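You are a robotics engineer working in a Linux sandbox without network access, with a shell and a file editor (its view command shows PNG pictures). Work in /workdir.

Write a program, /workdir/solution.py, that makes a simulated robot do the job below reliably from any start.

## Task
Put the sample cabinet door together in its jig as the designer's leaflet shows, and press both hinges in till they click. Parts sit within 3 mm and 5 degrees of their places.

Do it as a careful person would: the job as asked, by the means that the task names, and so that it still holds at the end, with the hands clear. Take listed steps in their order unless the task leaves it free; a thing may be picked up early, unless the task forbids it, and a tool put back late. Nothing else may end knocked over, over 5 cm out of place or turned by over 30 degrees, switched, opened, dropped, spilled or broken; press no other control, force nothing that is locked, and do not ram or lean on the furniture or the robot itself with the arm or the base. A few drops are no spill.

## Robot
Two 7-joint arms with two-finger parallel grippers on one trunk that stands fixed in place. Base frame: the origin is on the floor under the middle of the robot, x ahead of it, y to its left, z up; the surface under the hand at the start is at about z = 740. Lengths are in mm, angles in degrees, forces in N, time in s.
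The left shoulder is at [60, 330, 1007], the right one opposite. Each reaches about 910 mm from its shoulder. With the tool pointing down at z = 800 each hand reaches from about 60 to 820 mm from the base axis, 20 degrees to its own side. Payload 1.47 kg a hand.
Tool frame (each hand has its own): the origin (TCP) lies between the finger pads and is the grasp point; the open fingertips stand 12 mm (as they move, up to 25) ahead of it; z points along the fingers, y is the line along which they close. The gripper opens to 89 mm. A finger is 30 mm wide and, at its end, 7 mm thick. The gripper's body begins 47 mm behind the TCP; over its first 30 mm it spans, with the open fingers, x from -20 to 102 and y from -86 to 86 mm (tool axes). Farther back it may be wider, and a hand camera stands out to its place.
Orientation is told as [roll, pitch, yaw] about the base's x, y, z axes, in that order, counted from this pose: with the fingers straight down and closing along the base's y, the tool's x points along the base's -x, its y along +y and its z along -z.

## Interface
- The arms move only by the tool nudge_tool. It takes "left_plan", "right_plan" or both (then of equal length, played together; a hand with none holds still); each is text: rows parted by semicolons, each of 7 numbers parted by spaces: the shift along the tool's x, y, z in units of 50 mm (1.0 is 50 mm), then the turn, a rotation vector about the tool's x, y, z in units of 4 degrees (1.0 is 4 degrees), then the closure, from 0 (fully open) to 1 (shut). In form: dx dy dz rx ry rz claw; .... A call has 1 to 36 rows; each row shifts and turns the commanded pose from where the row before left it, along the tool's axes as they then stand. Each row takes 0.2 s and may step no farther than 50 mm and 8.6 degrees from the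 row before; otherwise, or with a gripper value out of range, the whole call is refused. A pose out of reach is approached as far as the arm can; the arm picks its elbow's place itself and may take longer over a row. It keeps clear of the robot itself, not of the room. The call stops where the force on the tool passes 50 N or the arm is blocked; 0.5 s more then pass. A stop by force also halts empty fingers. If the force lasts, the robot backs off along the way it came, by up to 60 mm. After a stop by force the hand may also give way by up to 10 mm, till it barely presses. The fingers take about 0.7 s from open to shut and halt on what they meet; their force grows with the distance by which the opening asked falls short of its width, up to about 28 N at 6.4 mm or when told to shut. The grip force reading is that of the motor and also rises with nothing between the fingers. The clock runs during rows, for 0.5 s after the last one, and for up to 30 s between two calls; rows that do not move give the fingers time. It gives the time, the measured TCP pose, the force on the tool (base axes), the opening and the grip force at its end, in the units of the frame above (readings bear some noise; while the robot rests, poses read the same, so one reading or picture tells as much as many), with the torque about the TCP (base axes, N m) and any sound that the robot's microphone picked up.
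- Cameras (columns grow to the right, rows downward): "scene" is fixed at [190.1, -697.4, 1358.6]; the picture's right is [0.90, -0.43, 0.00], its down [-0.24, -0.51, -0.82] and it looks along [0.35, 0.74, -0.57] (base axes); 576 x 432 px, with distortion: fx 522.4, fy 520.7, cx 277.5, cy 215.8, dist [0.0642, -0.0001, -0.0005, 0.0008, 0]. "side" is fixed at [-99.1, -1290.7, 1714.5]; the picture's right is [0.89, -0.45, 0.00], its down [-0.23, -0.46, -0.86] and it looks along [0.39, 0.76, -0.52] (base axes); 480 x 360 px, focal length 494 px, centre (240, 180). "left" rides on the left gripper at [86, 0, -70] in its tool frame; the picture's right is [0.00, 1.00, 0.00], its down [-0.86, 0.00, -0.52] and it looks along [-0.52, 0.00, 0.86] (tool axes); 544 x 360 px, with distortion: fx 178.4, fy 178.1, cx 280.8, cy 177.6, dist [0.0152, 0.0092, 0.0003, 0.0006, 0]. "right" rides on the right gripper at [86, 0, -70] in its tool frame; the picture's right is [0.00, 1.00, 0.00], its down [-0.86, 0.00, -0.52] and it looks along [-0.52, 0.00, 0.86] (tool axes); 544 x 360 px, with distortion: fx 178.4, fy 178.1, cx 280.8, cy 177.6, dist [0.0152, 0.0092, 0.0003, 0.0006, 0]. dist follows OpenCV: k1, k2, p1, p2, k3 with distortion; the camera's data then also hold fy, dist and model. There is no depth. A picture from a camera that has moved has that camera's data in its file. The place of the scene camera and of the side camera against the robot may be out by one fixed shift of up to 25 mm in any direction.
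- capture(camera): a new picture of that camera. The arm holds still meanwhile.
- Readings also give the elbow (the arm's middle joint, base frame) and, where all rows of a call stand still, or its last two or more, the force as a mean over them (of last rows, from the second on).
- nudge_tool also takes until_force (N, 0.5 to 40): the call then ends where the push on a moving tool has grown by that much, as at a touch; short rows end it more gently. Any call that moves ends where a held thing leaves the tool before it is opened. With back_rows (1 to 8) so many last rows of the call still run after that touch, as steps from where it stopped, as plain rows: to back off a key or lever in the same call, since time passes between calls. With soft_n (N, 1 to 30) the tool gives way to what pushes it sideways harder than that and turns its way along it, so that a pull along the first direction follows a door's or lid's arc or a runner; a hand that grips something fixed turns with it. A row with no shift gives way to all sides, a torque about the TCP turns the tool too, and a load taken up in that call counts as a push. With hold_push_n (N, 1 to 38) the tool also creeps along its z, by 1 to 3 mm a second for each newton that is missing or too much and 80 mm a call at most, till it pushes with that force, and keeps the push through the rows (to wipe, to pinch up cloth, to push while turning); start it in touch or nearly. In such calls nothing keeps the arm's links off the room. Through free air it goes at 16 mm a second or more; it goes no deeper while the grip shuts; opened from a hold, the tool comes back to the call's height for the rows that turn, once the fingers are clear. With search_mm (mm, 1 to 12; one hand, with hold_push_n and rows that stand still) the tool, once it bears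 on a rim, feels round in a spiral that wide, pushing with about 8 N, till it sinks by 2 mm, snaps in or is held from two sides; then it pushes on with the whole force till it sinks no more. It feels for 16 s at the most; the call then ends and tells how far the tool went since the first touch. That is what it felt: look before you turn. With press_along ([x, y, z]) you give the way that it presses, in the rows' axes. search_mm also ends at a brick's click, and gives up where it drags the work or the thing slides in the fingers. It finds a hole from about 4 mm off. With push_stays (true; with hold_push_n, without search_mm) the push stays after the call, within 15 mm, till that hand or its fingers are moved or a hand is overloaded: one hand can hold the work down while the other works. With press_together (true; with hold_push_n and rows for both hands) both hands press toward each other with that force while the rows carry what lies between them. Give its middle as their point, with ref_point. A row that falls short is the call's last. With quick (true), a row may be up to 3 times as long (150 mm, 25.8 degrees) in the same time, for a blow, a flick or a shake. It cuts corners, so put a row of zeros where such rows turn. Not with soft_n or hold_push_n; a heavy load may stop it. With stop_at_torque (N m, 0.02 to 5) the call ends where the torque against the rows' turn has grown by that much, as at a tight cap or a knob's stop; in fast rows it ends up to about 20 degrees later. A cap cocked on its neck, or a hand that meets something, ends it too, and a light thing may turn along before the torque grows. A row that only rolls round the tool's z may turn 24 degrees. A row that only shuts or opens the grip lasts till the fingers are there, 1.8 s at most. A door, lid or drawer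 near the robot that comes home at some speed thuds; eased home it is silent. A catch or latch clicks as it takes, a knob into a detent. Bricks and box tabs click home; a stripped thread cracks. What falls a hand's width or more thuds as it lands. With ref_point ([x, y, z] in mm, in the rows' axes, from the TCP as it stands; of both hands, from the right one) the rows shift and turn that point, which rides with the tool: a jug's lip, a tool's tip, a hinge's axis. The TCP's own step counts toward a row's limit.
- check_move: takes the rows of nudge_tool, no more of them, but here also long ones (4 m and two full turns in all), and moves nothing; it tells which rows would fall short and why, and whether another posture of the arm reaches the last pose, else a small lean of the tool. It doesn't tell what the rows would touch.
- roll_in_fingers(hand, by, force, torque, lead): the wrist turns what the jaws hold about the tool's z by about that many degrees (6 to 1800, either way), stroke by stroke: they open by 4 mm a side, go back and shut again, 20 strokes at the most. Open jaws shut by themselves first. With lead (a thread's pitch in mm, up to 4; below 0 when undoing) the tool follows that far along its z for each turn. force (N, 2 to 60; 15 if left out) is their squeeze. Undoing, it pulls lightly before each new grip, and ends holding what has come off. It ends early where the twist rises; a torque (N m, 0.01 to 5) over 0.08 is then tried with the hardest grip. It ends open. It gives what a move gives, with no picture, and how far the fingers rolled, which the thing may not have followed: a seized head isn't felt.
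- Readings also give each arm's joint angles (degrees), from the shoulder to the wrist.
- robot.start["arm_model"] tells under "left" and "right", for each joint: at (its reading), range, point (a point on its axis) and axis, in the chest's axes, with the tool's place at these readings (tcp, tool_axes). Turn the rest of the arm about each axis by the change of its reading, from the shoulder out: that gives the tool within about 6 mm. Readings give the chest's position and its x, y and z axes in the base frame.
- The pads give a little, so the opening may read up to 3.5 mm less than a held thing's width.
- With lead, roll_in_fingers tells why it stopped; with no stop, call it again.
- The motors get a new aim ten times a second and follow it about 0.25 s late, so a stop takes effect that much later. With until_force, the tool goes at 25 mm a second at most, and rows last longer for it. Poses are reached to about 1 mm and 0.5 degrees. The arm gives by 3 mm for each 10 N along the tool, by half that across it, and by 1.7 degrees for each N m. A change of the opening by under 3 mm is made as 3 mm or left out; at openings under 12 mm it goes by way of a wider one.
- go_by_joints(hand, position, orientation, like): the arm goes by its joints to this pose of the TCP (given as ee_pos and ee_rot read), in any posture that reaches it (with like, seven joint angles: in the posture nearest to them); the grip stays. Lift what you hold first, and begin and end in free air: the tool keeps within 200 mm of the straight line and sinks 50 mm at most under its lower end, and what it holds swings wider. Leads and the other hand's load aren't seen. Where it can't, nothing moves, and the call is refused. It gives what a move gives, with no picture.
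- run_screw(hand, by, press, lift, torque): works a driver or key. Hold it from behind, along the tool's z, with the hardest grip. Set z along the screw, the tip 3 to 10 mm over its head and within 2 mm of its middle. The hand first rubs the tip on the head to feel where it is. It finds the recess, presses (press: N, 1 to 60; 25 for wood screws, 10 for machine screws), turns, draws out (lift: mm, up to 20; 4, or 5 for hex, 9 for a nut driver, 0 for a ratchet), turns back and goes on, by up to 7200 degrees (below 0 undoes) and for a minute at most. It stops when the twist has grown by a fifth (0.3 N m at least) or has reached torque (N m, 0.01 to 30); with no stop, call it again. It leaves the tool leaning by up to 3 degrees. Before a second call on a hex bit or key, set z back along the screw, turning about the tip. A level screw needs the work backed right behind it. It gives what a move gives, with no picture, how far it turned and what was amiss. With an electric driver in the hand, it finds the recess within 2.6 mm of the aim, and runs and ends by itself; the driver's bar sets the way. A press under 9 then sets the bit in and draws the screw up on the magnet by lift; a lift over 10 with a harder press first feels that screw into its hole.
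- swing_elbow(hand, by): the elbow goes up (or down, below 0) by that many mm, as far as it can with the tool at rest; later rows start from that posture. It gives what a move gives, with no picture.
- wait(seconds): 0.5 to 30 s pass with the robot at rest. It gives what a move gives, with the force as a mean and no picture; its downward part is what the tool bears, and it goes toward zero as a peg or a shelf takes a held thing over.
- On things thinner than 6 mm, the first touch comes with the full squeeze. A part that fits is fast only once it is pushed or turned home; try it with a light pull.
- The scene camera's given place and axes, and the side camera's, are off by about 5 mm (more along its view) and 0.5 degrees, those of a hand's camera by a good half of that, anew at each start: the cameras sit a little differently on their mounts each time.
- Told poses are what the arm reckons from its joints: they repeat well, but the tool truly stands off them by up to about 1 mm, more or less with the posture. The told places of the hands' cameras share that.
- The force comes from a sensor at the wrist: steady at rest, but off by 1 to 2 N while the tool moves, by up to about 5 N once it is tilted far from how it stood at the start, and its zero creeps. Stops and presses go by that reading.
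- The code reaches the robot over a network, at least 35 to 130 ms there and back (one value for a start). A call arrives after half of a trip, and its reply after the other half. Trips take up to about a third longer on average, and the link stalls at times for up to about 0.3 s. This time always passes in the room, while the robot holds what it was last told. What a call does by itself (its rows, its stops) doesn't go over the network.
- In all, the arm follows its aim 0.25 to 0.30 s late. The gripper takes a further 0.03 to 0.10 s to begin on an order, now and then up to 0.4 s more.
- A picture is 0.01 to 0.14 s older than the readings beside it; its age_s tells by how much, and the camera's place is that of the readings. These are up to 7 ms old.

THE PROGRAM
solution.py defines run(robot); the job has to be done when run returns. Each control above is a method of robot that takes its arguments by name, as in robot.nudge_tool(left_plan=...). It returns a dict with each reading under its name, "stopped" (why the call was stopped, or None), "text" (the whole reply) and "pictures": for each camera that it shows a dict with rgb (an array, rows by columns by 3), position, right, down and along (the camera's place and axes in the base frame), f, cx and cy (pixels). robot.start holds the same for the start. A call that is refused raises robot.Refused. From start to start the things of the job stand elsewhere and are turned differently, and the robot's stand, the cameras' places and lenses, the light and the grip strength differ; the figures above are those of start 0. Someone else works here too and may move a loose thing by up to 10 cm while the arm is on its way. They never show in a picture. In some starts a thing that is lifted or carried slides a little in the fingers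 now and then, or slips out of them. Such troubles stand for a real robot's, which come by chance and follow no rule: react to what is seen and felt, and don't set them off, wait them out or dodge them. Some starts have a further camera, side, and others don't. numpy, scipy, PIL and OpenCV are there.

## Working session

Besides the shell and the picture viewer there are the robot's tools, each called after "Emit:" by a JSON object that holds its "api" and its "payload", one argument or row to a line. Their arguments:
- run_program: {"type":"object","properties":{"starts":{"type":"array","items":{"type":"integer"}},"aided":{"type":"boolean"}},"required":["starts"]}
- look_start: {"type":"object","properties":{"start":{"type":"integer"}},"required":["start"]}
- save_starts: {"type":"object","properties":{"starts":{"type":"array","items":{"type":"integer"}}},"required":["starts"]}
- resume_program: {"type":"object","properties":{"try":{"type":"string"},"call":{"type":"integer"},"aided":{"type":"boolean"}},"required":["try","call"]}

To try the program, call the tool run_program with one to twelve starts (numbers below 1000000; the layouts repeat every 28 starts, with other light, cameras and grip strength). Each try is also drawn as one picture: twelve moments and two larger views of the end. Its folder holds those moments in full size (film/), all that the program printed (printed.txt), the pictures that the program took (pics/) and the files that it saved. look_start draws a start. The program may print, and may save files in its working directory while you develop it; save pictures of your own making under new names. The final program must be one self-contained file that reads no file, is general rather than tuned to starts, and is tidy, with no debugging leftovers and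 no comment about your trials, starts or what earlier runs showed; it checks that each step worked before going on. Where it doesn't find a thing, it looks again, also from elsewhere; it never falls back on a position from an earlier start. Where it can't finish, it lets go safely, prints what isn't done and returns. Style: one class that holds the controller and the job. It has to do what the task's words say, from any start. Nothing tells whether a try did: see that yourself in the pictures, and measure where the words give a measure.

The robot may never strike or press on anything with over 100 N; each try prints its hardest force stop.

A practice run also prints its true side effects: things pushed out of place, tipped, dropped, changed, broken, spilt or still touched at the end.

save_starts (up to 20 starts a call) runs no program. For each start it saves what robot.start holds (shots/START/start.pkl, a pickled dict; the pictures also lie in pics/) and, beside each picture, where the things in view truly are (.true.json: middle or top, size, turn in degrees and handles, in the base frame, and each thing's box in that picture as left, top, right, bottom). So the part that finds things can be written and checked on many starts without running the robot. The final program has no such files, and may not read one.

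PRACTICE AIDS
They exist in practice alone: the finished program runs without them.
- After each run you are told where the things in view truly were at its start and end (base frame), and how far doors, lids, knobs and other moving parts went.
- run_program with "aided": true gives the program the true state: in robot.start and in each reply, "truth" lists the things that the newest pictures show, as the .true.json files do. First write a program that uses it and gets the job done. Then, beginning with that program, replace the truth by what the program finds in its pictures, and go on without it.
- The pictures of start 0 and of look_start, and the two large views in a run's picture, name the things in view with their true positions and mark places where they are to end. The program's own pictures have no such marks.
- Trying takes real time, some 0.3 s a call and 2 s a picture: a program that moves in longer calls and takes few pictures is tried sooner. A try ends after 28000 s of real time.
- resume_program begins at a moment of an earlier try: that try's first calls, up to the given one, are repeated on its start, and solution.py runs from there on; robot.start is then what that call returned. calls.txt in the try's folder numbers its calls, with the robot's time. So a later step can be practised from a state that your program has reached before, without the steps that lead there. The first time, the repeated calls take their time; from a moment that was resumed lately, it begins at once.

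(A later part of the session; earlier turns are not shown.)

View /workdir/v/m0.png

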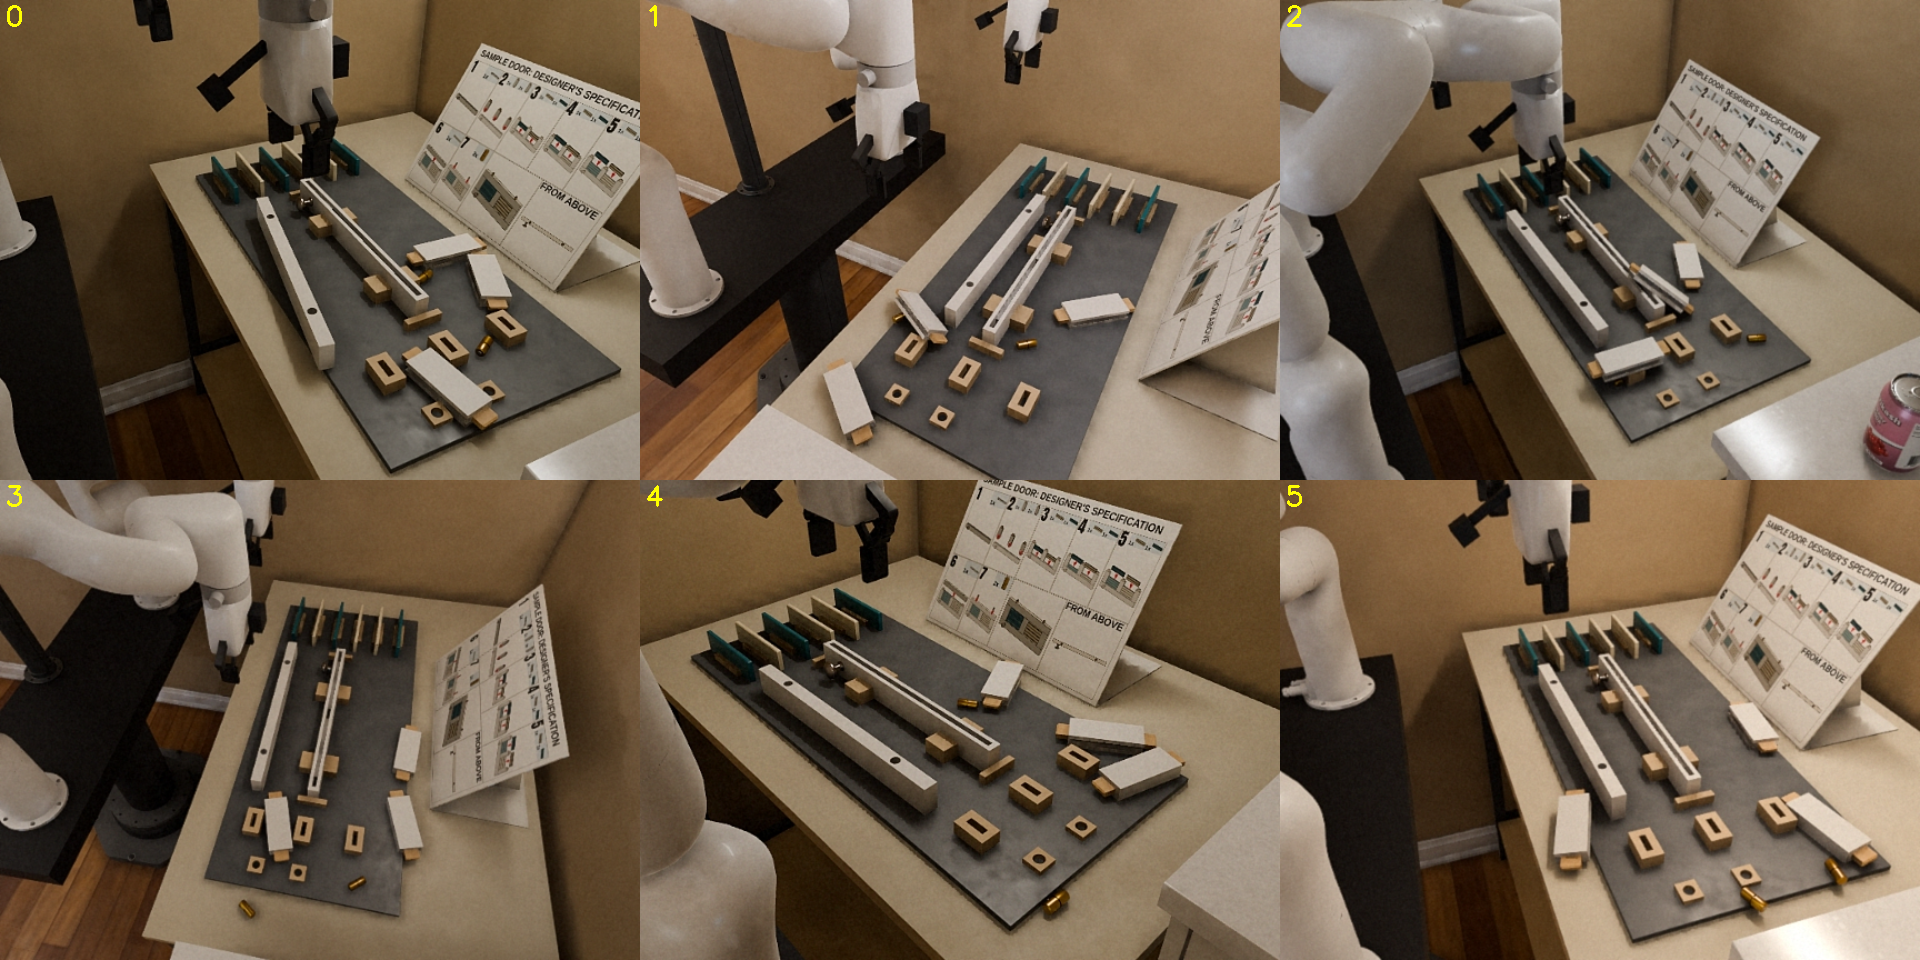

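View /workdir/v/m6.png

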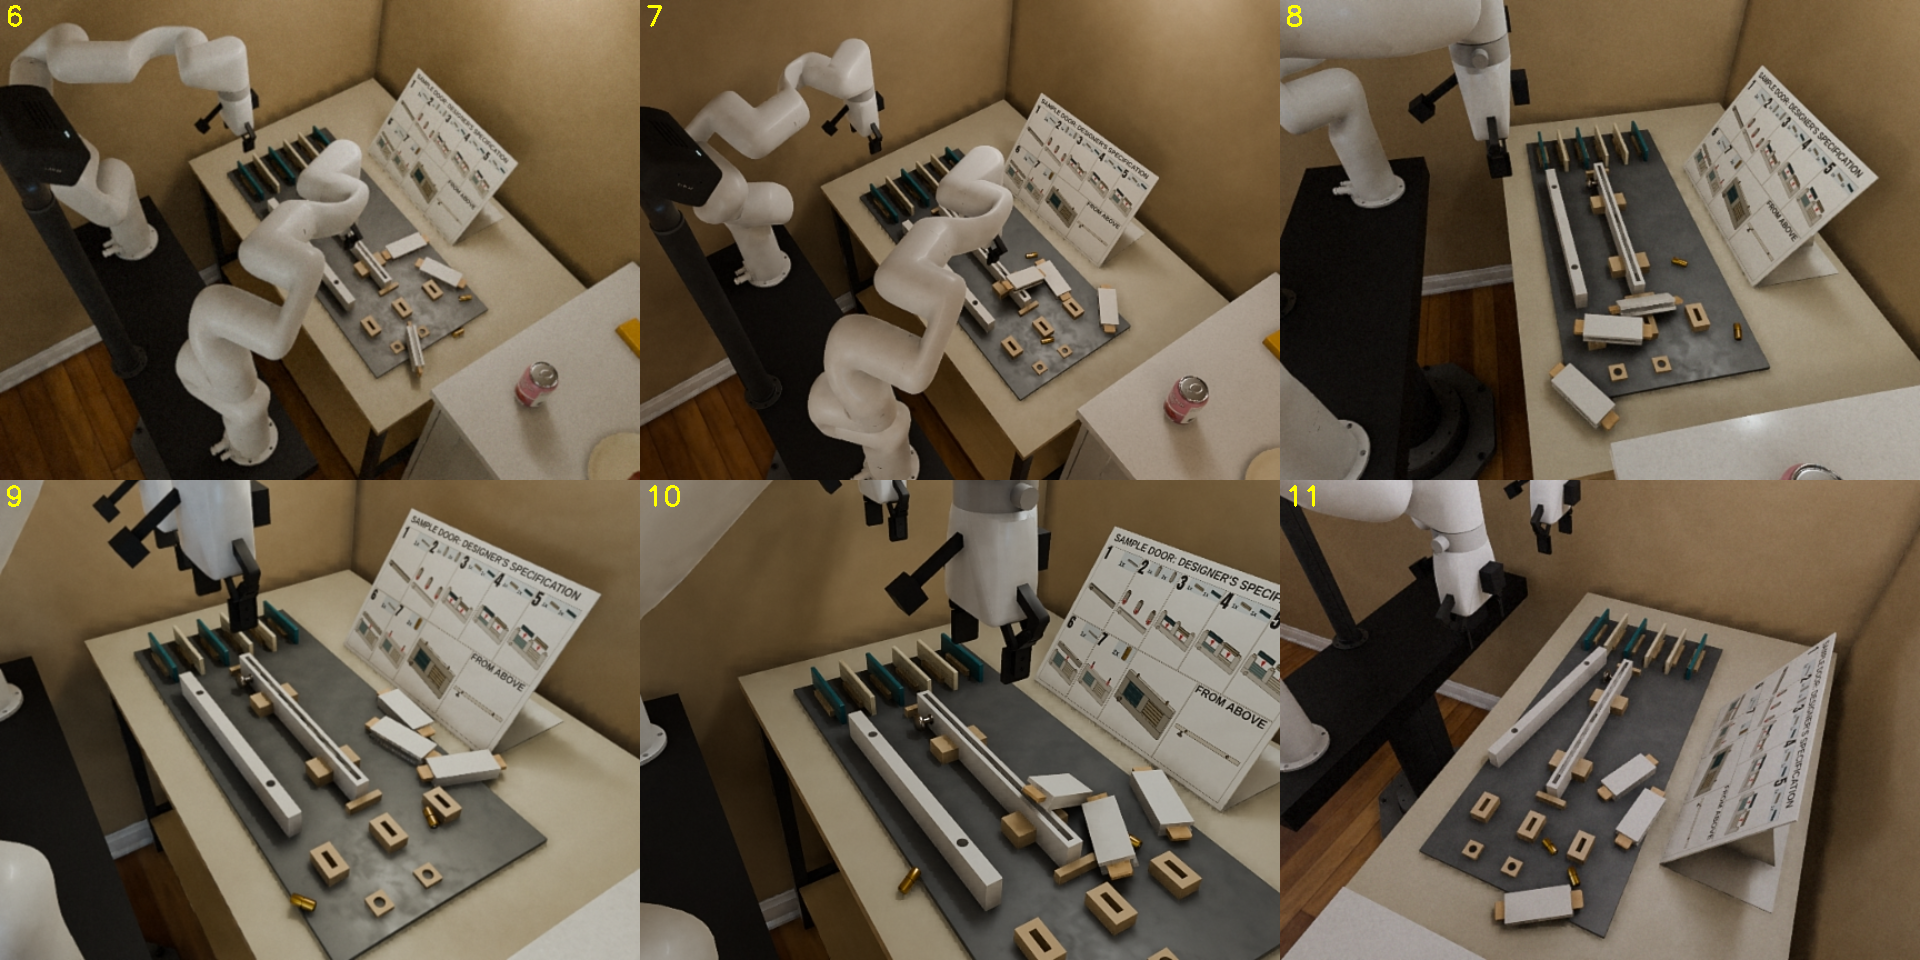

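View /workdir/v/m12.png

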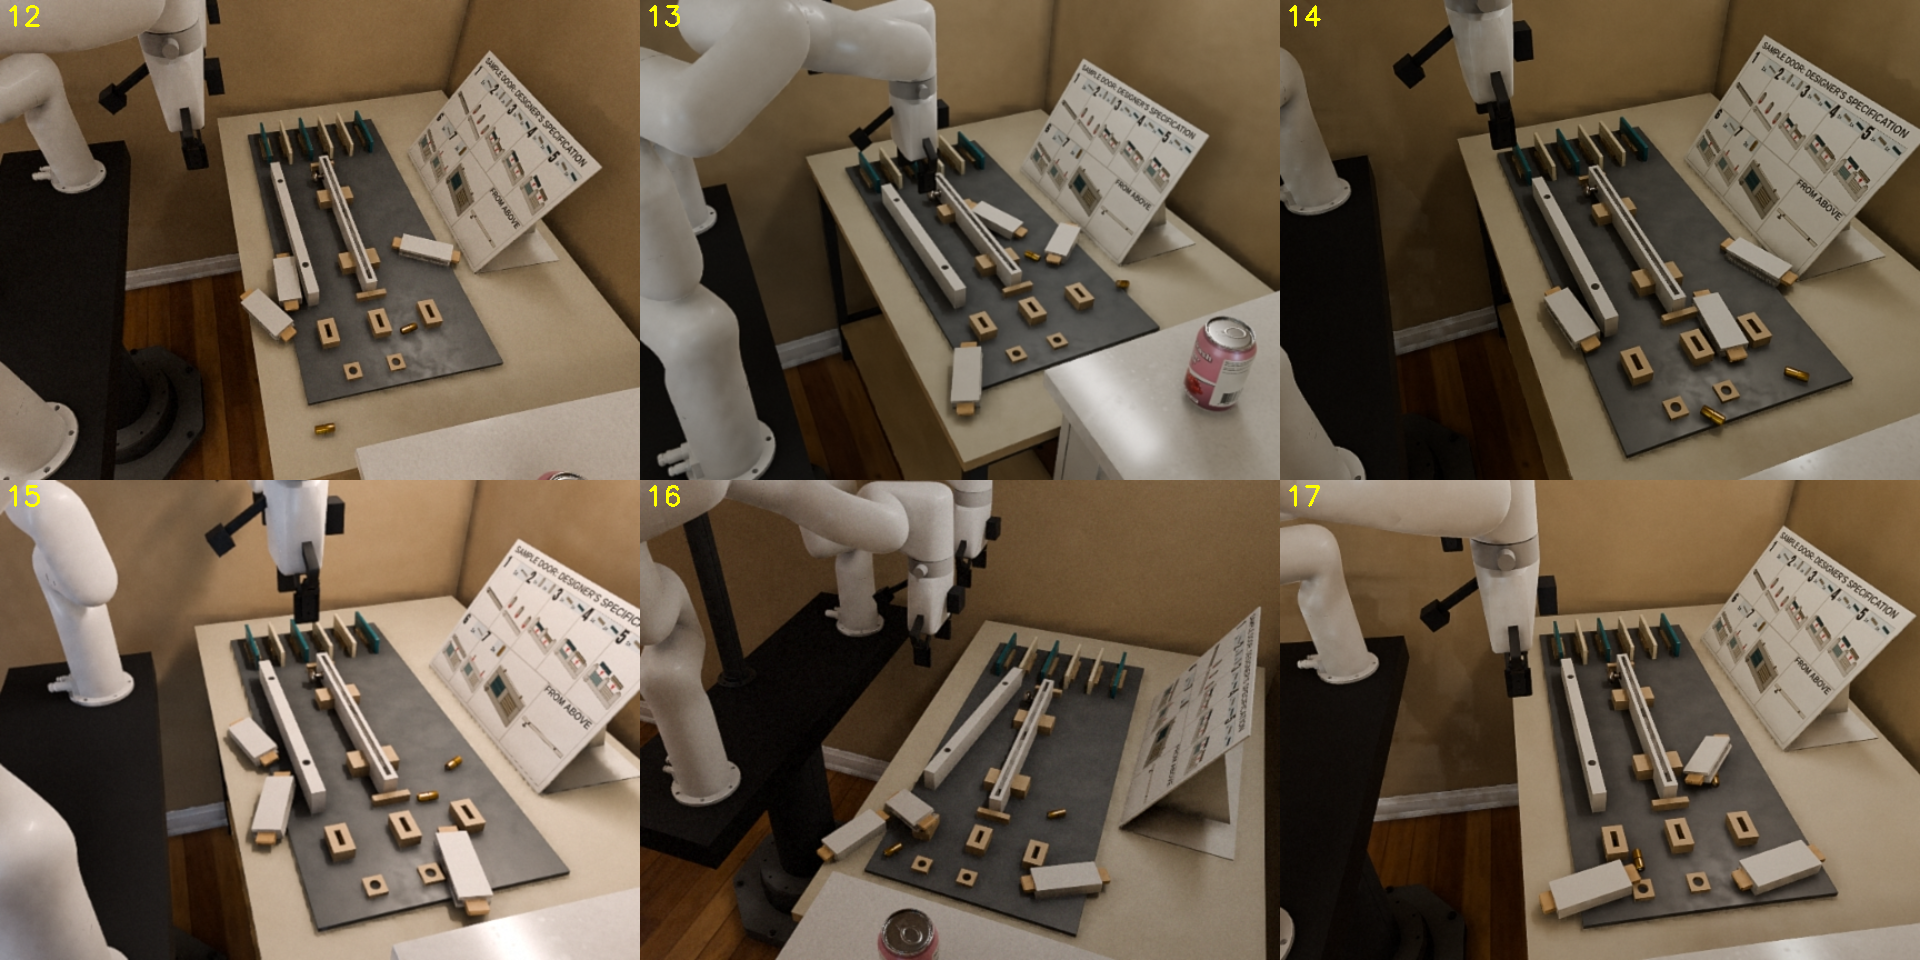

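View /workdir/v/m18.png

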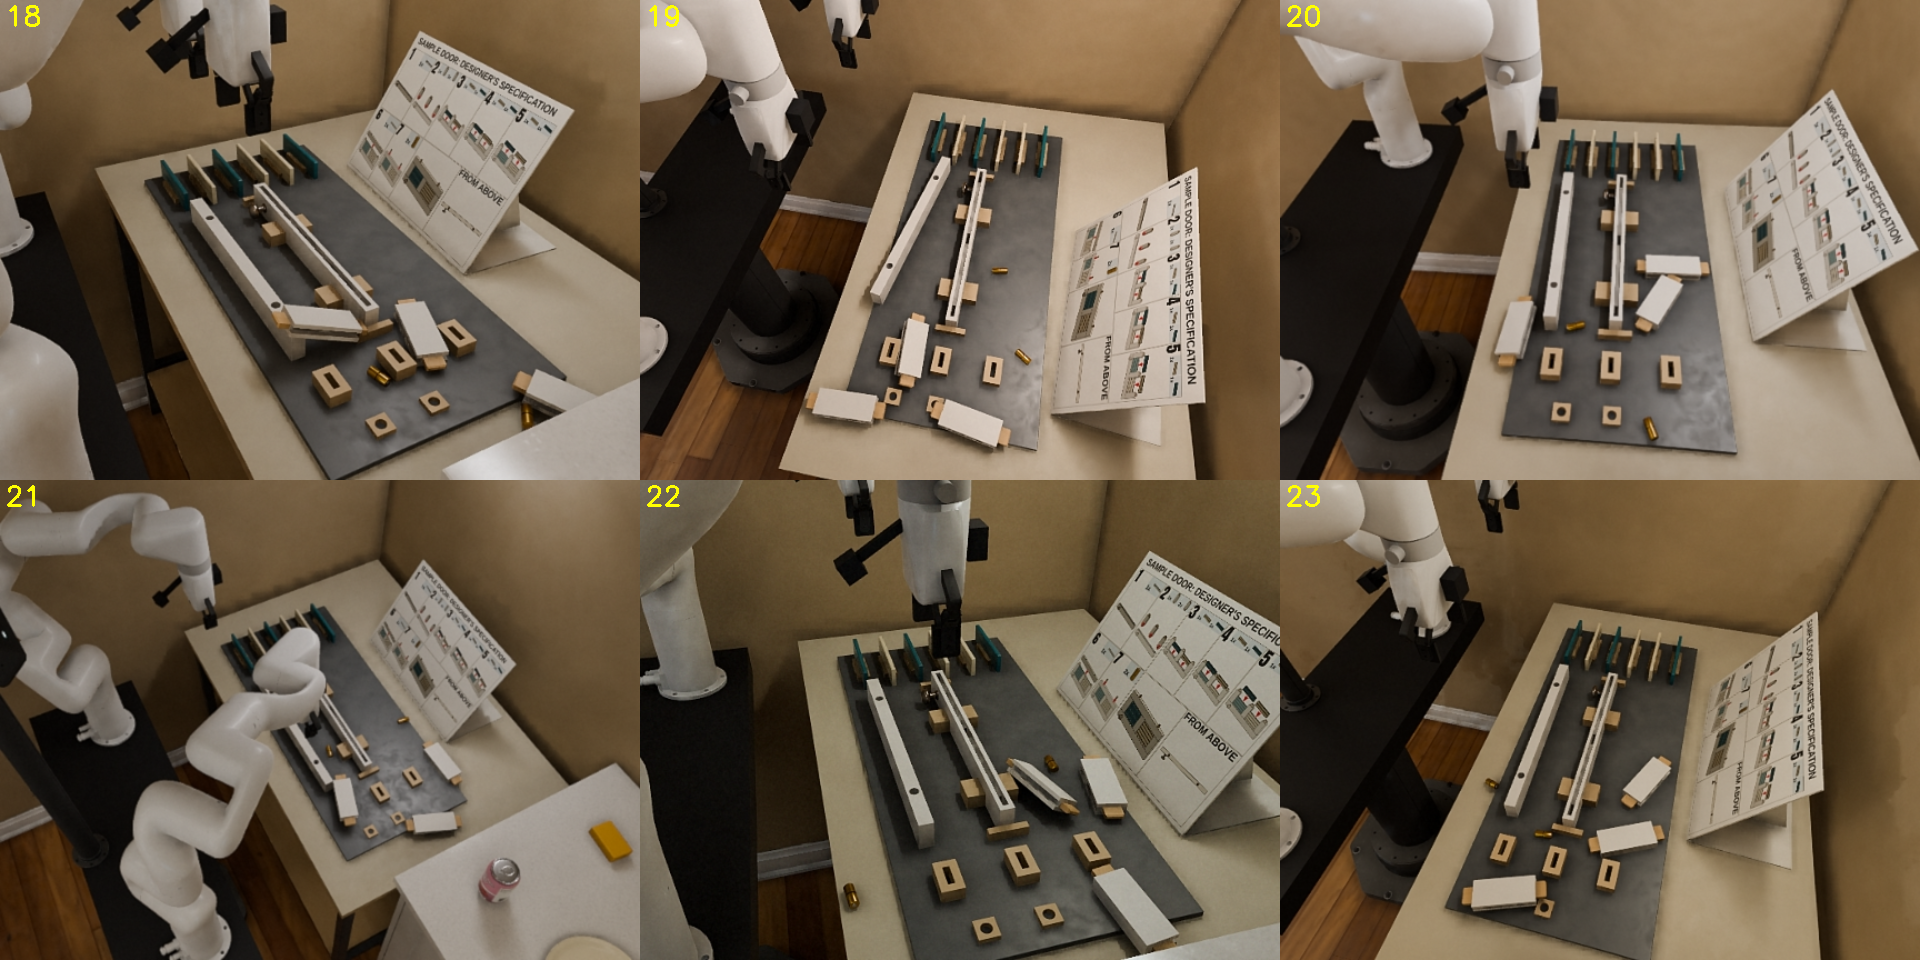

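View /workdir/v/m24.png

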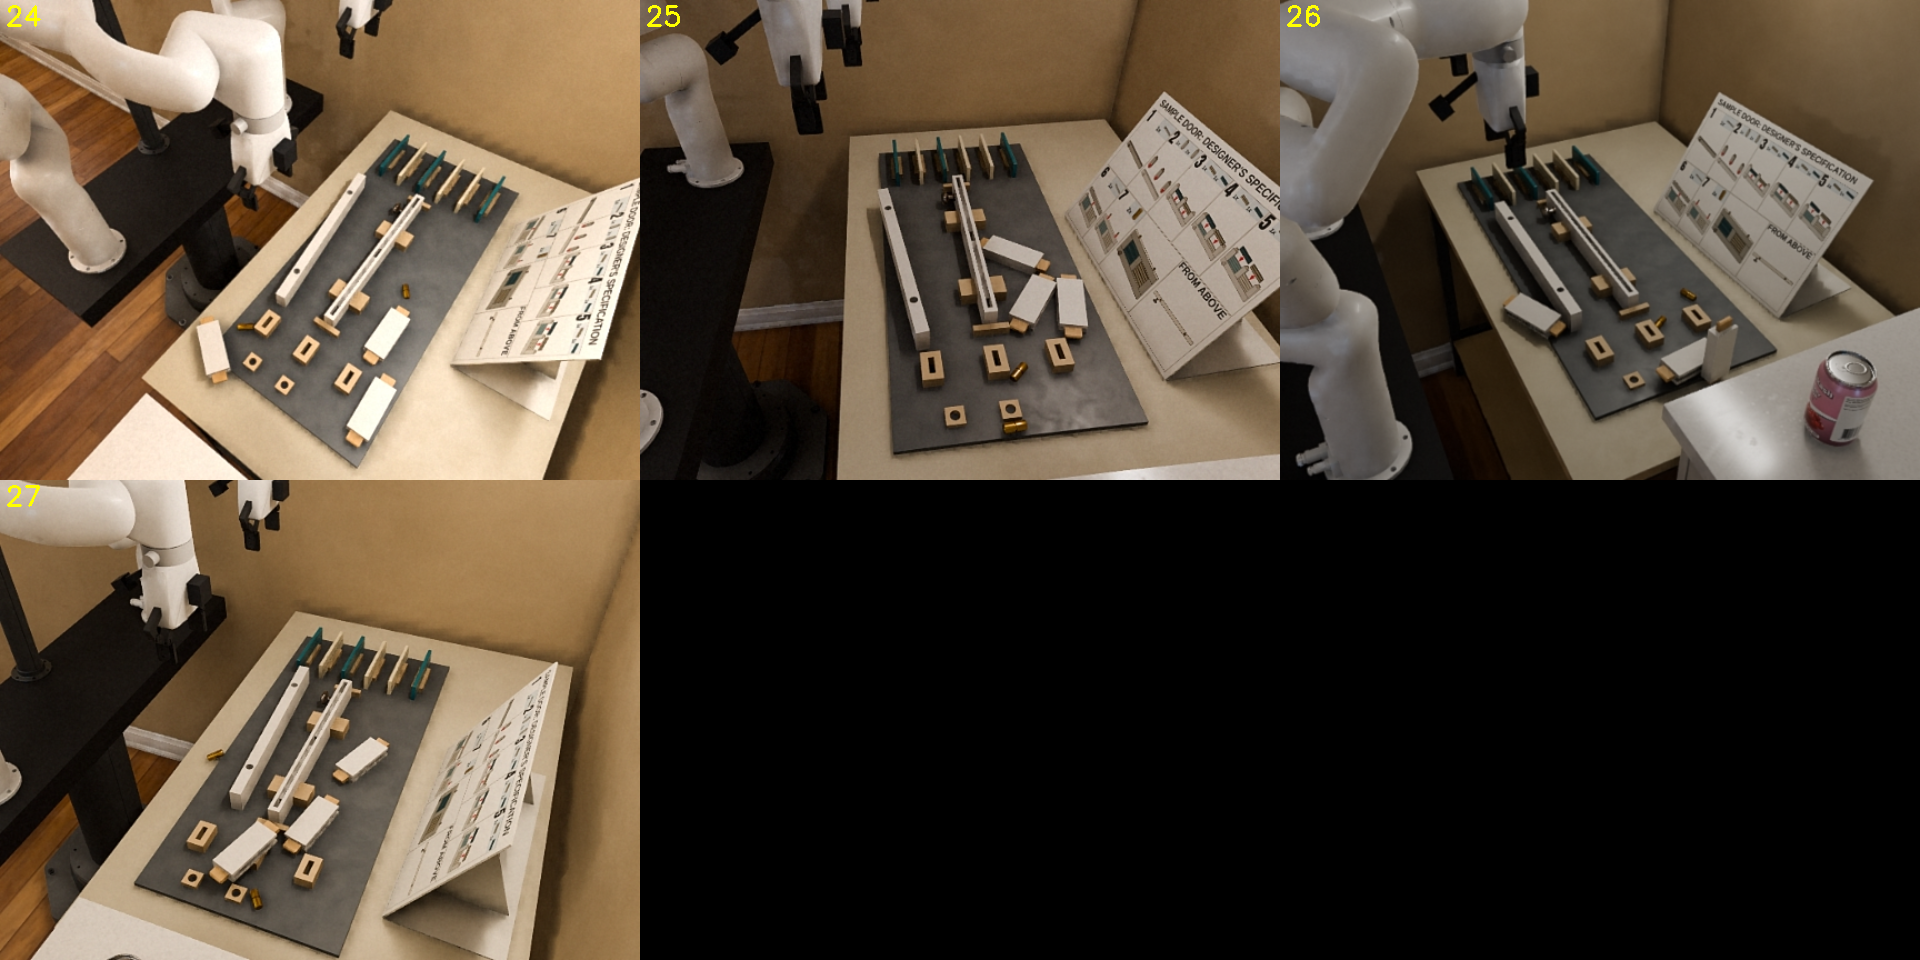

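```bash
cd /workdir; cat > truth.py <<'E'
import json,glob
def things(s):
    th={}
    for f in glob.glob(f'/workdir/shots/{s}/pics/*.true.json'):
        for t in json.load(open(f))['things']:
            th[(t['name'],tuple(t['centre']))]=t
    return [th[k] for k in sorted(th)]
E
python3 -c "
from truth import things
for s in range(28):
    T=things(s)
    b=[t for t in T if t['name']=='door kit board'][0]
    k=[t for t in T if t['name']=='knob stile'][0]
    out=f\"{s}: B{[int(x) for x in b['centre']]} {b['yaw']:.0f} K{[int(x-y) for x,y in zip(k['centre'],b['centre'])]} |\"
    for t in T:
        if t['name'] in('end rail','middle rail','barrel hinge','hinge stile'):
            out+=f\" {t['name'][0].upper()}{t['name'].split()[1][0]}({t['centre'][0]:.0f},{t['centre'][1]:.0f},{t['centre'][2]:.0f} y{t['yaw']:.0f} t{t['tilt']} {t['foot_top_z'][1]-t['foot_top_z'][0]:.0f})\"
    sl=[t for t in T if t['name']=='beadboard slat']
    out+=' slats '+str(len(sl))+str(set((t['centre'][1]-b['centre'][1],t['centre'][2],t['yaw'],t['tilt']) for t in sl))
    print(out)
"
```

```text
0: B[625, 20, 756] -90 K[-25, 0, 15] | Bh(662,-266,756 y55 t90 14) Bh(677,-102,756 y-145 t90 14) Er(570,-304,760 y-171 t90 22) Er(760,-153,760 y153 t90 22) Hs(480,-7,771 y-99 t0 45) Mr(749,-63,760 y85 t90 22) slats 6{(310.0, 769.0, -90.0, 0)}
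1: B[625, 20, 756] -90 K[-25, 0, 15] | Bh(452,-196,756 y154 t90 16) Bh(670,-145,756 y133 t90 16) Er(478,-377,759 y55 t95 42) Er(487,-189,771 y-119 t90 45) Hs(539,32,771 y89 t0 45) Mr(745,-18,760 y132 t90 22) slats 6{(310.0, 769.0, -90.0, 0)}
2: B[625, -30, 756] -90 K[-25, 0, 15] | Bh(481,-306,756 y175 t90 18) Bh(747,-343,756 y129 t90 14) Er(646,-187,791 y-129 t64 101) Er(753,-121,760 y154 t90 22) Hs(495,-30,771 y-89 t0 45) Mr(510,-300,780 y-95 t90 22) slats 6{(310.0, 769.0, -90.0, 0)}
3: B[625, -30, 756] -90 K[-25, 0, 15] | Bh(538,-458,747 y55 t90 14) Bh(724,-381,756 y128 t90 16) Er(798,-82,760 y-5 t90 22) Er(801,-250,760 y17 t90 22) Hs(495,-30,771 y-89 t0 45) Mr(559,-300,760 y18 t90 22) slats 6{(310.0, 769.0, -90.0, 0)}
4: B[525, 20, 756] -90 K[-25, 0, 15] | Bh(408,-381,747 y178 t90 14) Bh(599,-40,756 y-73 t90 14) Er(652,-324,760 y75 t90 22) Er(686,-243,760 y-144 t90 22) Hs(395,20,771 y-89 t0 45) Mr(679,-41,760 y118 t90 22) slats 6{(310.0, 769.0, -90.0, 0)}
5: B[575, 20, 756] -90 K[-25, 0, 15] | Bh(554,-368,756 y21 t90 16) Bh(676,-361,756 y173 t90 16) Er(380,-183,757 y160 t87 37) Er(710,-293,760 y12 t90 22) Hs(445,20,771 y-89 t0 45) Mr(743,-49,760 y172 t90 22) slats 6{(310.0, 769.0, -90.0, 0)}
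6: B[575, 20, 756] -90 K[-25, 0, 15] | Bh(643,-381,747 y-94 t90 20) Bh(721,-315,756 y-112 t90 16) Er(512,-364,771 y-103 t90 45) Er(712,-222,760 y26 t90 22) Hs(445,20,771 y-89 t0 45) Mr(685,-103,760 y-96 t90 22) slats 6{(310.0, 769.0, -90.0, 0)}
7: B[575, 20, 756] -90 K[-25, 0, 15] | Bh(547,-286,756 y148 t90 14) Bh(680,-56,756 y148 t90 14) Er(674,-153,760 y173 t90 22) Er(735,-301,760 y142 t90 22) Hs(445,20,771 y-89 t0 45) Mr(593,-128,799 y-89 t69 71) slats 6{(310.0, 769.0, -90.0, 0)}
8: B[625, 70, 756] -90 K[-25, 0, 15] | Bh(725,-60,756 y-65 t90 14) Bh(775,-246,756 y-168 t90 14) Er(542,-210,780 y-106 t90 22) Er(618,-165,773 y-90 t90 46) Hs(495,70,771 y-89 t0 45) Mr(466,-313,760 y35 t90 22) slats 6{(310.0, 769.0, -90.0, 0)}
9: B[525, -30, 756] -90 K[-25, 0, 15] | Bh(351,-332,756 y36 t90 16) Bh(582,-311,756 y-20 t90 16) Er(690,-260,760 y70 t90 22) Er(700,-103,760 y-3 t90 22) Hs(395,-30,771 y-89 t0 45) Mr(649,-160,760 y15 t90 22) slats 6{(310.0, 769.0, -90.0, 0)}
10: B[525, -30, 756] -90 K[-25, 0, 15] | Bh(330,-147,751 y-145 t72 24) Bh(606,-230,756 y13 t90 18) Er(562,-137,786 y101 t62 91) Er(691,-200,760 y-24 t90 22) Hs(395,-30,771 y-89 t0 45) Mr(581,-218,768 y-29 t91 39) slats 6{(310.0, 769.0, -90.0, 0)}
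11: B[625, -30, 756] -90 K[-25, 0, 15] | Bh(658,-322,756 y134 t90 14) Bh(721,-355,756 y-45 t90 14) Er(690,-422,760 y121 t84 44) Er(731,-125,760 y154 t90 22) Hs(504,-9,771 y79 t0 45) Mr(785,-200,760 y-10 t90 22) slats 6{(310.0, 769.0, -90.0, 0)}Traceback (most recent call last):
  File "<string>", line 5, in <module>
    b=[t for t in T if t['name']=='door kit board'][0]
      ~~~~~~~~~~~~~~~~~~~~~~~~~~~~~~~~~~~~~~~~~~~~~^^^
IndexError: list index out of range
```

```bash
cd /workdir; python3 -c "
from truth import things
for s in range(12,28):
    T=things(s)
    k=[t for t in T if t['name']=='knob stile'][0]
    out=f\"{s}: K{[int(x) for x in k['centre']]} {k['yaw']:.0f}|\"
    for t in T:
        if t['name'] in('end rail','middle rail','barrel hinge','hinge stile'):
            out+=f\" {t['name'][0].upper()}{t['name'].split()[1][0]}({t['centre'][0]:.0f},{t['centre'][1]:.0f},{t['centre'][2]:.0f} y{t['yaw']:.0f} t{t['tilt']} {t['foot_top_z'][1]-t['foot_top_z'][0]:.0f})\"
    sl=[t for t in T if t['name']=='beadboard slat']
    out+=' slats '+str(len(sl))+str(set((t['centre'][1]-k['centre'][1],t['centre'][2],t['yaw'],t['tilt']) for t in sl))
    print(out)
"
python3 -c "
import cv2,numpy as np
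im=cv2.imread('shots/9/pics/000_scene.png')[10:260,300:560]
cv2.imwrite('v/a.png',cv2.resize(im,None,fx=5,fy=5,interpolation=cv2.INTER_CUBIC))
"
```

```text
12: K[650, 20, 771] -90| Bh(513,-415,747 y-93 t90 18) Bh(711,-273,756 y101 t90 16) Er(507,-117,760 y177 t90 22) Er(815,-100,760 y-121 t90 22) Hs(545,20,771 y-89 t0 45) Mr(456,-184,755 y-149 t93 35) slats 6{(310.0, 769.0, -90.0, 0)}
13: K[600, 20, 771] -90| Bh(693,-106,756 y-151 t90 16) Bh(811,-248,753 y-21 t61 31) Er(675,25,768 y32 t81 44) Er(770,-95,760 y132 t90 22) Hs(495,20,771 y-89 t0 45) Mr(435,-348,759 y152 t85 39) slats 6{(310.0, 769.0, -90.0, 0)}
14: K[600, -30, 771] -90| Bh(577,-410,756 y34 t90 16) Bh(725,-392,756 y47 t90 16) Er(448,-182,760 y-170 t90 22) Er(665,-273,760 y175 t90 22) Hs(495,-30,771 y-89 t0 45) Mr(803,-170,760 y-155 t90 22) slats 6{(310.0, 769.0, -90.0, 0)}
15: K[500, 70, 771] -90| Bh(573,-146,756 y89 t90 16) Bh(649,-84,756 y116 t90 16) Er(329,61,757 y17 t87 37) Er(334,-108,758 y156 t86 39) Hs(395,70,771 y-89 t0 45) Mr(558,-286,760 y170 t90 22) slats 6{(310.0, 769.0, -90.0, 0)}
16: K[600, -30, 771] -90| Bh(476,-371,756 y72 t90 14) Bh(720,-191,756 y62 t90 14) Er(396,-359,751 y155 t90 22) Er(768,-334,760 y118 t90 22) Hs(507,-5,771 y81 t0 45) Mr(474,-288,773 y58 t108 74) slats 6{(310.0, 769.0, -90.0, 0)}
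17: K[650, 20, 771] -90| Bh(589,-285,756 y179 t90 16) Bh(757,-140,756 y-14 t90 16) Er(512,-323,760 y101 t89 24) Er(786,-326,760 y102 t90 22) Hs(545,20,771 y-89 t0 45) Mr(757,-102,768 y140 t90 37) slats 6{(310.0, 769.0, -90.0, 0)}
18: K[500, 20, 771] -90| Bh(475,-263,756 y-164 t90 16) Bh(610,-397,747 y140 t90 20) Er(435,-175,795 y-96 t68 76) Er(666,-413,756 y-148 t94 35) Hs(395,20,771 y-89 t0 45) Mr(571,-221,760 y163 t90 22) slats 6{(310.0, 769.0, -90.0, 0)}
19: K[650, 20, 771] -90| Bh(745,-30,756 y50 t90 14) Bh(813,-212,756 y141 t90 14) Er(601,-242,769 y-176 t90 40) Er(733,-352,760 y-99 t89 23) Hs(538,44,771 y-100 t0 45) Mr(506,-365,760 y-87 t90 22) slats 6{(310.0, 769.0, -90.0, 0)}
20: K[600, 20, 771] -90| Bh(543,-173,756 y109 t90 18) Bh(675,-348,756 y21 t90 16) Er(696,-110,760 y152 t90 22) Er(724,-24,760 y-89 t90 22) Hs(495,20,771 y-89 t0 45) Mr(437,-188,758 y175 t89 37) slats 6{(310.0, 769.0, -90.0, 0)}
21: K[600, 70, 771] -90| Bh(555,-29,756 y-15 t90 18) Bh(788,-35,756 y82 t90 16) Er(515,-185,780 y-19 t90 22) Er(805,-200,760 y2 t90 22) Hs(495,70,771 y-89 t0 45) Mr(687,-337,757 y-111 t87 37) slats 6{(310.0, 769.0, -90.0, 0)}
22: K[500, -30, 771] -90| Bh(286,-284,747 y-174 t90 18) Bh(636,-108,756 y-114 t90 14) Er(615,-404,760 y7 t90 22) Er(687,-182,760 y168 t90 22) Hs(395,-30,771 y-89 t0 45) Mr(591,-171,771 y18 t90 44) slats 6{(310.0, 769.0, -90.0, 0)}
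23: K[600, 20, 771] -90| Bh(432,-119,751 y150 t71 24) Bh(572,-204,756 y96 t90 16) Er(728,-176,760 y116 t90 22) Er(745,-40,760 y-26 t90 22) Hs(495,20,771 y-89 t0 45) Mr(543,-328,768 y109 t90 22) slats 6{(310.0, 769.0, -90.0, 0)}
24: K[600, 20, 771] -90| Bh(475,-283,756 y63 t90 14) Bh(709,-13,756 y-34 t90 14) Er(453,-358,760 y54 t90 22) Er(775,-273,760 y1 t90 22) Hs(482,1,771 y96 t0 45) Mr(726,-127,760 y179 t90 22) slats 6{(310.0, 769.0, -90.0, 0)}
25: K[600, -30, 771] -90| Bh(615,-409,756 y93 t90 16) Bh(641,-323,756 y133 t90 14) Er(689,-65,760 y52 t90 22) Er(698,-188,760 y-36 t90 22) Hs(476,-59,771 y-83 t0 45) Mr(760,-203,760 y166 t90 22) slats 6{(310.0, 769.0, -90.0, 0)}
26: K[550, -30, 771] -90| Bh(593,-282,756 y121 t90 16) Bh(685,-237,756 y-162 t90 16) Er(590,-393,767 y-78 t97 40) Er(615,-428,812 y10 t0 143) Hs(445,-30,771 y-89 t0 45) Mr(389,-169,759 y-156 t95 40) slats 6{(310.0, 769.0, -90.0, 0)}
27: K[600, -30, 771] -90| Bh(432,-105,751 y174 t72 26) Bh(650,-381,756 y40 t90 16) Er(602,-316,780 y-18 t90 22) Er(712,-21,760 y-22 t90 22) Hs(522,-17,771 y-87 t0 45) Mr(679,-206,760 y167 t90 22) slats 6{(310.0, 769.0, -90.0, 0)}
```

View /workdir/v/a.png

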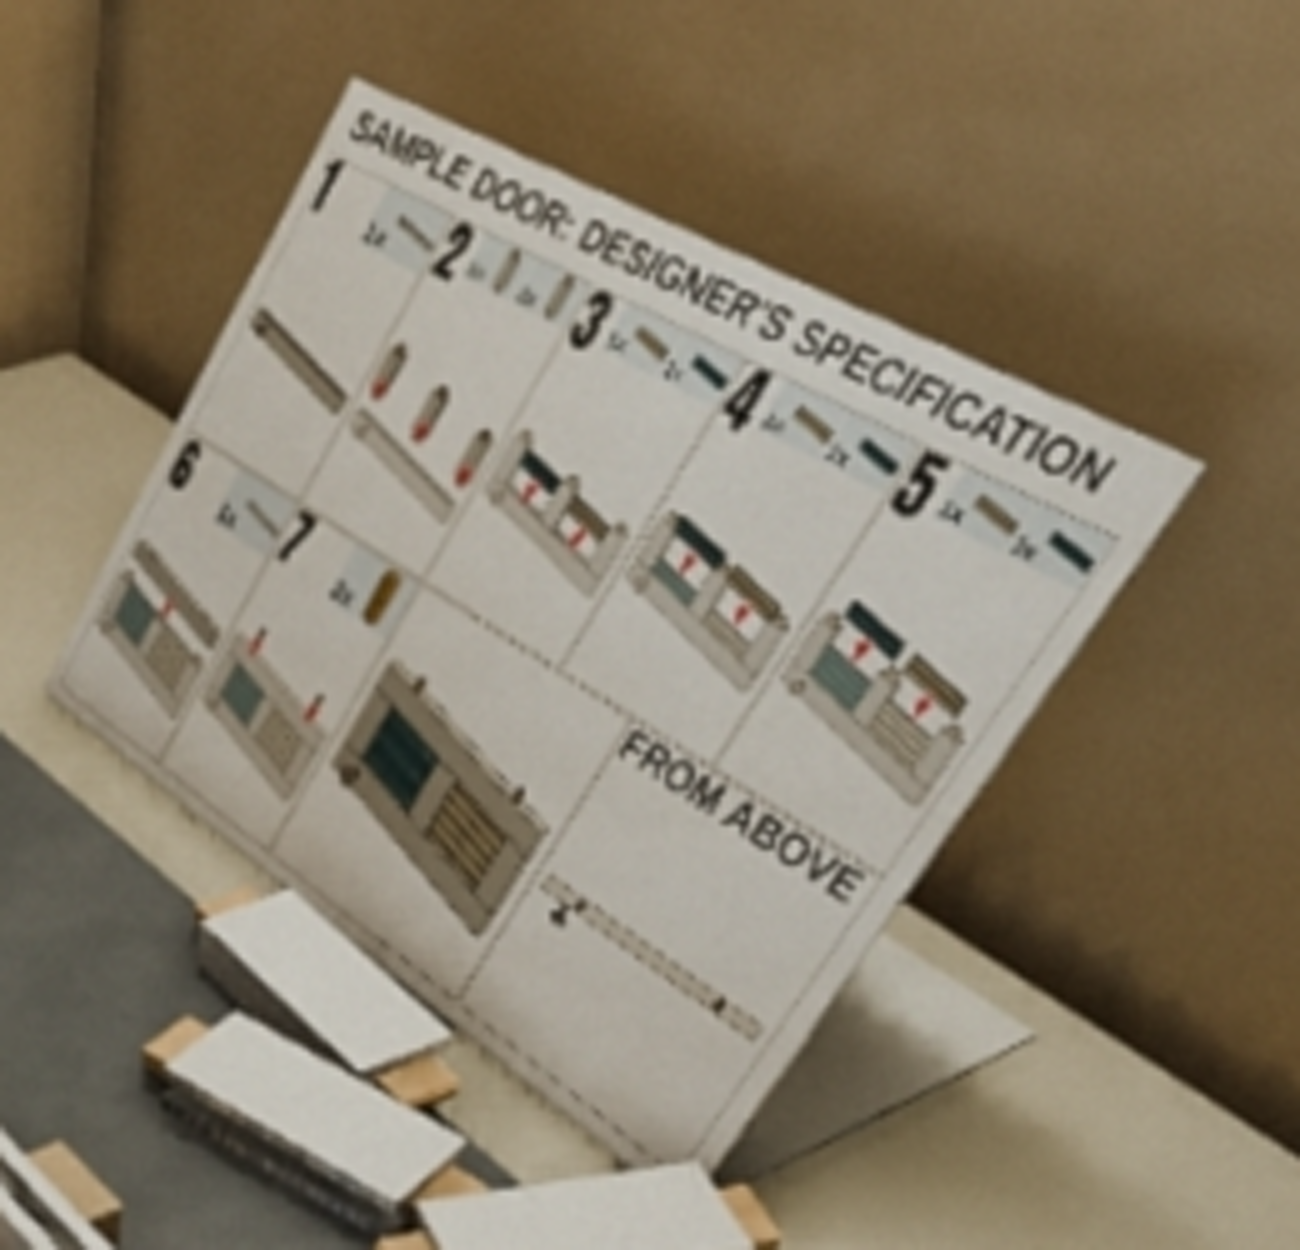

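```bash
cd /workdir; mkdir -p dev; cat > dev/base0.py <<'E'
import numpy as np, pickle, os, sys, time
from scipy.spatial.transform import Rotation as Rot
R0=np.diag([-1.,1.,-1.])
def rpy2R(r): return Rot.from_euler('xyz',r,degrees=True).as_matrix()@R0
def R2rpy(R): return Rot.from_matrix(R@R0).as_euler('xyz',degrees=True)
class Ex:
    def __init__(s,robot):
        s.r=robot; s.last=robot.start; s.n=0; s.claw={'left':0.,'right':0.}; s.log=[]
    def pose(s,h):
        return np.array(s.last[h+'_ee_pos'],float), rpy2R(s.last[h+'_ee_rot'])
    def rows(s,h,p,R,step=40,dstep=7,claw=None):
        p0,Rc=s.pose(h)
        if claw is not None: s.claw[h]=claw
        rv=Rot.from_matrix(Rc.T@R).as_rotvec(degrees=True)
        n=int(max(1,np.ceil(np.linalg.norm(p-p0)/step),np.ceil(np.linalg.norm(rv)/dstep)))
        out=[]
        for i in range(n):
            d=Rc.T@(p-p0)/n
            out.append(' '.join('%.5f'%x for x in [*(d/50),*(rv/n/4),s.claw[h]]))
            Rc=Rc@Rot.from_rotvec(rv/n,degrees=True).as_matrix()
        return out
    def move(s,h,p,R,step=40,dstep=7,claw=None,**kw):
        rows=s.rows(h,np.array(p,float),R,step,dstep,claw)
        for i in range(0,len(rows),36):
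            s.last=s.r.nudge_tool(**{h+'_plan':';'.join(rows[i:i+36])},**kw)
        return s.last
    def goj(s,h,p,R,like=None):
        kw={} if like is None else {'like':list(like)}
        s.last=s.r.go_by_joints(hand=h,position=[float(x) for x in p],orientation=[float(x) for x in R2rpy(R)],**kw)
        return s.last
    def cap(s,c,tag=''):
        r=s.r.capture(camera=c)
        s.log.append((tag,c,r)); pickle.dump(s.log,open('log.pkl','wb'))
        return r
E
cat dev/base0.py > solution.py; cat >> solution.py <<'E'
def run(robot):
    e=Ex(robot)
    print(os.getcwd(), os.path.exists('/workdir/truth.py'), os.cpu_count())
    print([k for k in dir(robot) if not k.startswith('__')])
    t=time.time()
    r=e.move('left',[560,170,900],rpy2R([0,0,0])); print(r['text'],list(r['pictures']),time.time()-t); print(r.keys())
    r=e.cap('left','a'); print(r['text'],list(r['pictures']),time.time()-t); print(r.keys())
    r=e.move('left',[680,150,830],rpy2R([0,0,0])); e.cap('left','stile end')
    r=e.move('left',[680,20,830],rpy2R([0,0,0])); e.cap('left','stile mid')
    r=e.move('left',[620,20,830],rpy2R([0,0,0])); e.cap('left','stile mid2')
    r=e.move('left',[620,330,830],rpy2R([0,0,0])); e.cap('left','slats')
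    r=e.move('left',[520,330,830],rpy2R([0,0,0])); e.cap('left','slats')
    r=e.move('left',[400,330,1050],rpy2R([0,0,0]))
    r=e.move('right',[680,-130,830],rpy2R([0,0,0])); e.cap('right','stile end r')
    r=e.move('right',[740,-266,810],rpy2R([0,0,0])); e.cap('right','hinge')
    r=e.move('right',[660,-266,810],rpy2R([0,0,0])); e.cap('right','hinge')
    r=e.move('right',[650,-304,810],rpy2R([0,0,0])); e.cap('right','rail')
    r=e.move('right',[540,-304,810],rpy2R([0,0,0])); e.cap('right','rail')
    r=e.move('right',[540,-120,830],rpy2R([0,0,0])); e.cap('right','hs')
    print(r['text'],time.time()-t)
E
```

```text
(no output)
```

Emit:
{"api": "run_program", "payload": {
  "starts": [0],
  "aided": true
}}

```text
start 0: the program ran to its end; ended at 27 s after 25 calls; force stops 0; side effects: none; picture: runs/003_start0/film.png
truly, at the start (base frame, mm): end rail middle [760.0, -153.0, 760.0], turned 153.0 degrees; middle rail middle [749.0, -63.0, 760.0], turned 85.0 degrees; end rail middle [570.0, -304.0, 760.0], turned -171.0 degrees; beadboard slat middle [485.0, 330.0, 769.0], turned -90.0 degrees; beadboard slat middle [593.0, 330.0, 769.0], turned -90.0 degrees; beadboard slat middle [755.0, 330.0, 769.0], turned -90.0 degrees; beadboard slat middle [539.0, 330.0, 769.0], turned -90.0 degrees; beadboard slat middle [647.0, 330.0, 769.0], turned -90.0 degrees; beadboard slat middle [701.0, 330.0, 769.0], turned -90.0 degrees; hinge stile middle [480.0, -7.0, 771.0], turned -99.0 degrees; barrel hinge middle [677.0, -102.0, 756.0], turned -145.0 degrees; barrel hinge middle [662.0, -266.0, 756.0], turned 55.0 degrees; knob stile middle [600.0, 20.0, 771.0], turned -90.0 degrees; door kit board middle [625.0, 20.0, 756.0], turned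 -90.0 degrees
truly, at the end (base frame, mm): end rail middle [760.0, -153.0, 760.0], turned 153.0 degrees; middle rail middle [749.0, -63.0, 760.0], turned 85.0 degrees; end rail middle [570.0, -304.0, 760.0], turned -171.0 degrees; beadboard slat middle [485.0, 330.0, 769.0], turned -90.0 degrees; beadboard slat middle [593.0, 330.0, 769.0], turned -90.0 degrees; beadboard slat middle [755.0, 330.0, 769.0], turned -90.0 degrees; beadboard slat middle [539.0, 330.0, 769.0], turned -90.0 degrees; beadboard slat middle [647.0, 330.0, 769.0], turned -90.0 degrees; beadboard slat middle [701.0, 330.0, 769.0], turned -90.0 degrees; hinge stile middle [480.0, -7.0, 771.0], turned -99.0 degrees; barrel hinge middle [677.0, -102.0, 756.0], turned -145.0 degrees; barrel hinge middle [662.0, -266.0, 756.0], turned 55.0 degrees; knob stile middle [600.0, 20.0, 771.0], turned -90.0 degrees; door kit board middle [625.0, 20.0, 756.0], turned -90.0 degrees; door leaflet middle [943.0, 3.0, 873.0], turned -89.0 degrees
truly, parts that move: drink can ring pull turns from 0 (shut) to 100 (open) degrees: -0 at the start, -0 to -0 on the way, -0 at the end
/workdir/runs/003_start0 True 2
['Refused', '_answer', '_n', 'start']
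t: 2.2
left_ee_pos: [560.7, 170.3, 900.2]
left_ee_rot: [0.0, 0.0, 0.0]
left_wrist_force: [0.1, 0.3, 0.1]
left_moment: [-0.05, 0.01, -0.01]
left_opening: 88.8
left_finger_force: 0.0
left_joint angles: [41.6, 15.9, -25.9, 110.1, 8.3, 55.9, -168.1]
left_elbow: [169.1, 264.0, 1276.0]
right_ee_pos: [445.7, -124.0, 1043.6]
right_ee_rot: [0.0, 0.0, -0.1]
right_wrist_force: [0.0, -0.1, 0.1]
right_moment: [0.02, 0.0, 0.0]
right_opening: 88.8
right_finger_force: 0.1
right_joint angles: [45.1, -8.5, -15.8, 113.2, -2.4, 75.0, -149.9]
right_elbow: [75.1, -335.0, 1304.0]
left joints allow a turn about the tool's z of: [10.0, -360.0]
chest position: [0.1, 0.1, 1006.9]
chest axes: [[1.0, 0.0, 0.0001], [0.0, 1.0, 0.0], [-0.0001, 0.0, 1.0]] [] 1.336766242980957
dict_keys(['stopped', 'text', 't', 'left_ee_pos', 'left_ee_rot', 'left_wrist_force', 'left_moment', 'left_opening', 'left_finger_force', 'left_joint angles', 'left_elbow', 'right_ee_pos', 'right_ee_rot', 'right_wrist_force', 'right_moment', 'right_opening', 'right_finger_force', 'right_joint angles', 'right_elbow', "left joints allow a turn about the tool's z of", 'chest position', 'chest axes', 'truth', 'pictures'])
taken ['left'] 2.288313627243042
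dict_keys(['stopped', 'text', 'taken', 'truth', 'pictures'])
t: 26.7
left_ee_pos: [467.8, 329.3, 925.3]
left_ee_rot: [0.6, 0.2, -0.1]
left_wrist_force: [-0.1, 0.3, -0.1]
left_moment: [-0.05, -0.01, 0.01]
left_opening: 88.8
left_finger_force: 0.2
left_joint angles: [-111.1, 21.2, 115.6, 132.7, -23.0, 59.2, -161.7]
left_elbow: [74.0, 426.0, 1288.0]
right_ee_pos: [542.0, -120.7, 830.5]
right_ee_rot: [0.0, 0.0, -0.2]
right_wrist_force: [0.1, -0.3, -0.1]
right_moment: [0.03, 0.0, 0.0]
right_opening: 88.8
right_finger_force: 0.2
right_joint angles: [11.5, 21.0, 12.9, 114.2, -6.5, 45.5, -151.7]
right_elbow: [207.0, -288.0, 1261.8]
right joints allow a turn about the tool's z of: [360.0, -60.0]
the left forearm leant on something, up to 14 N
chest position: [0.2, -0.4, 1006.9]
chest axes: [[1.0, 0.0, 0.0], [0.0, 1.0, 0.0005], [0.0, -0.0005, 1.0]]
stops so far: 1 27.84159207344055
```

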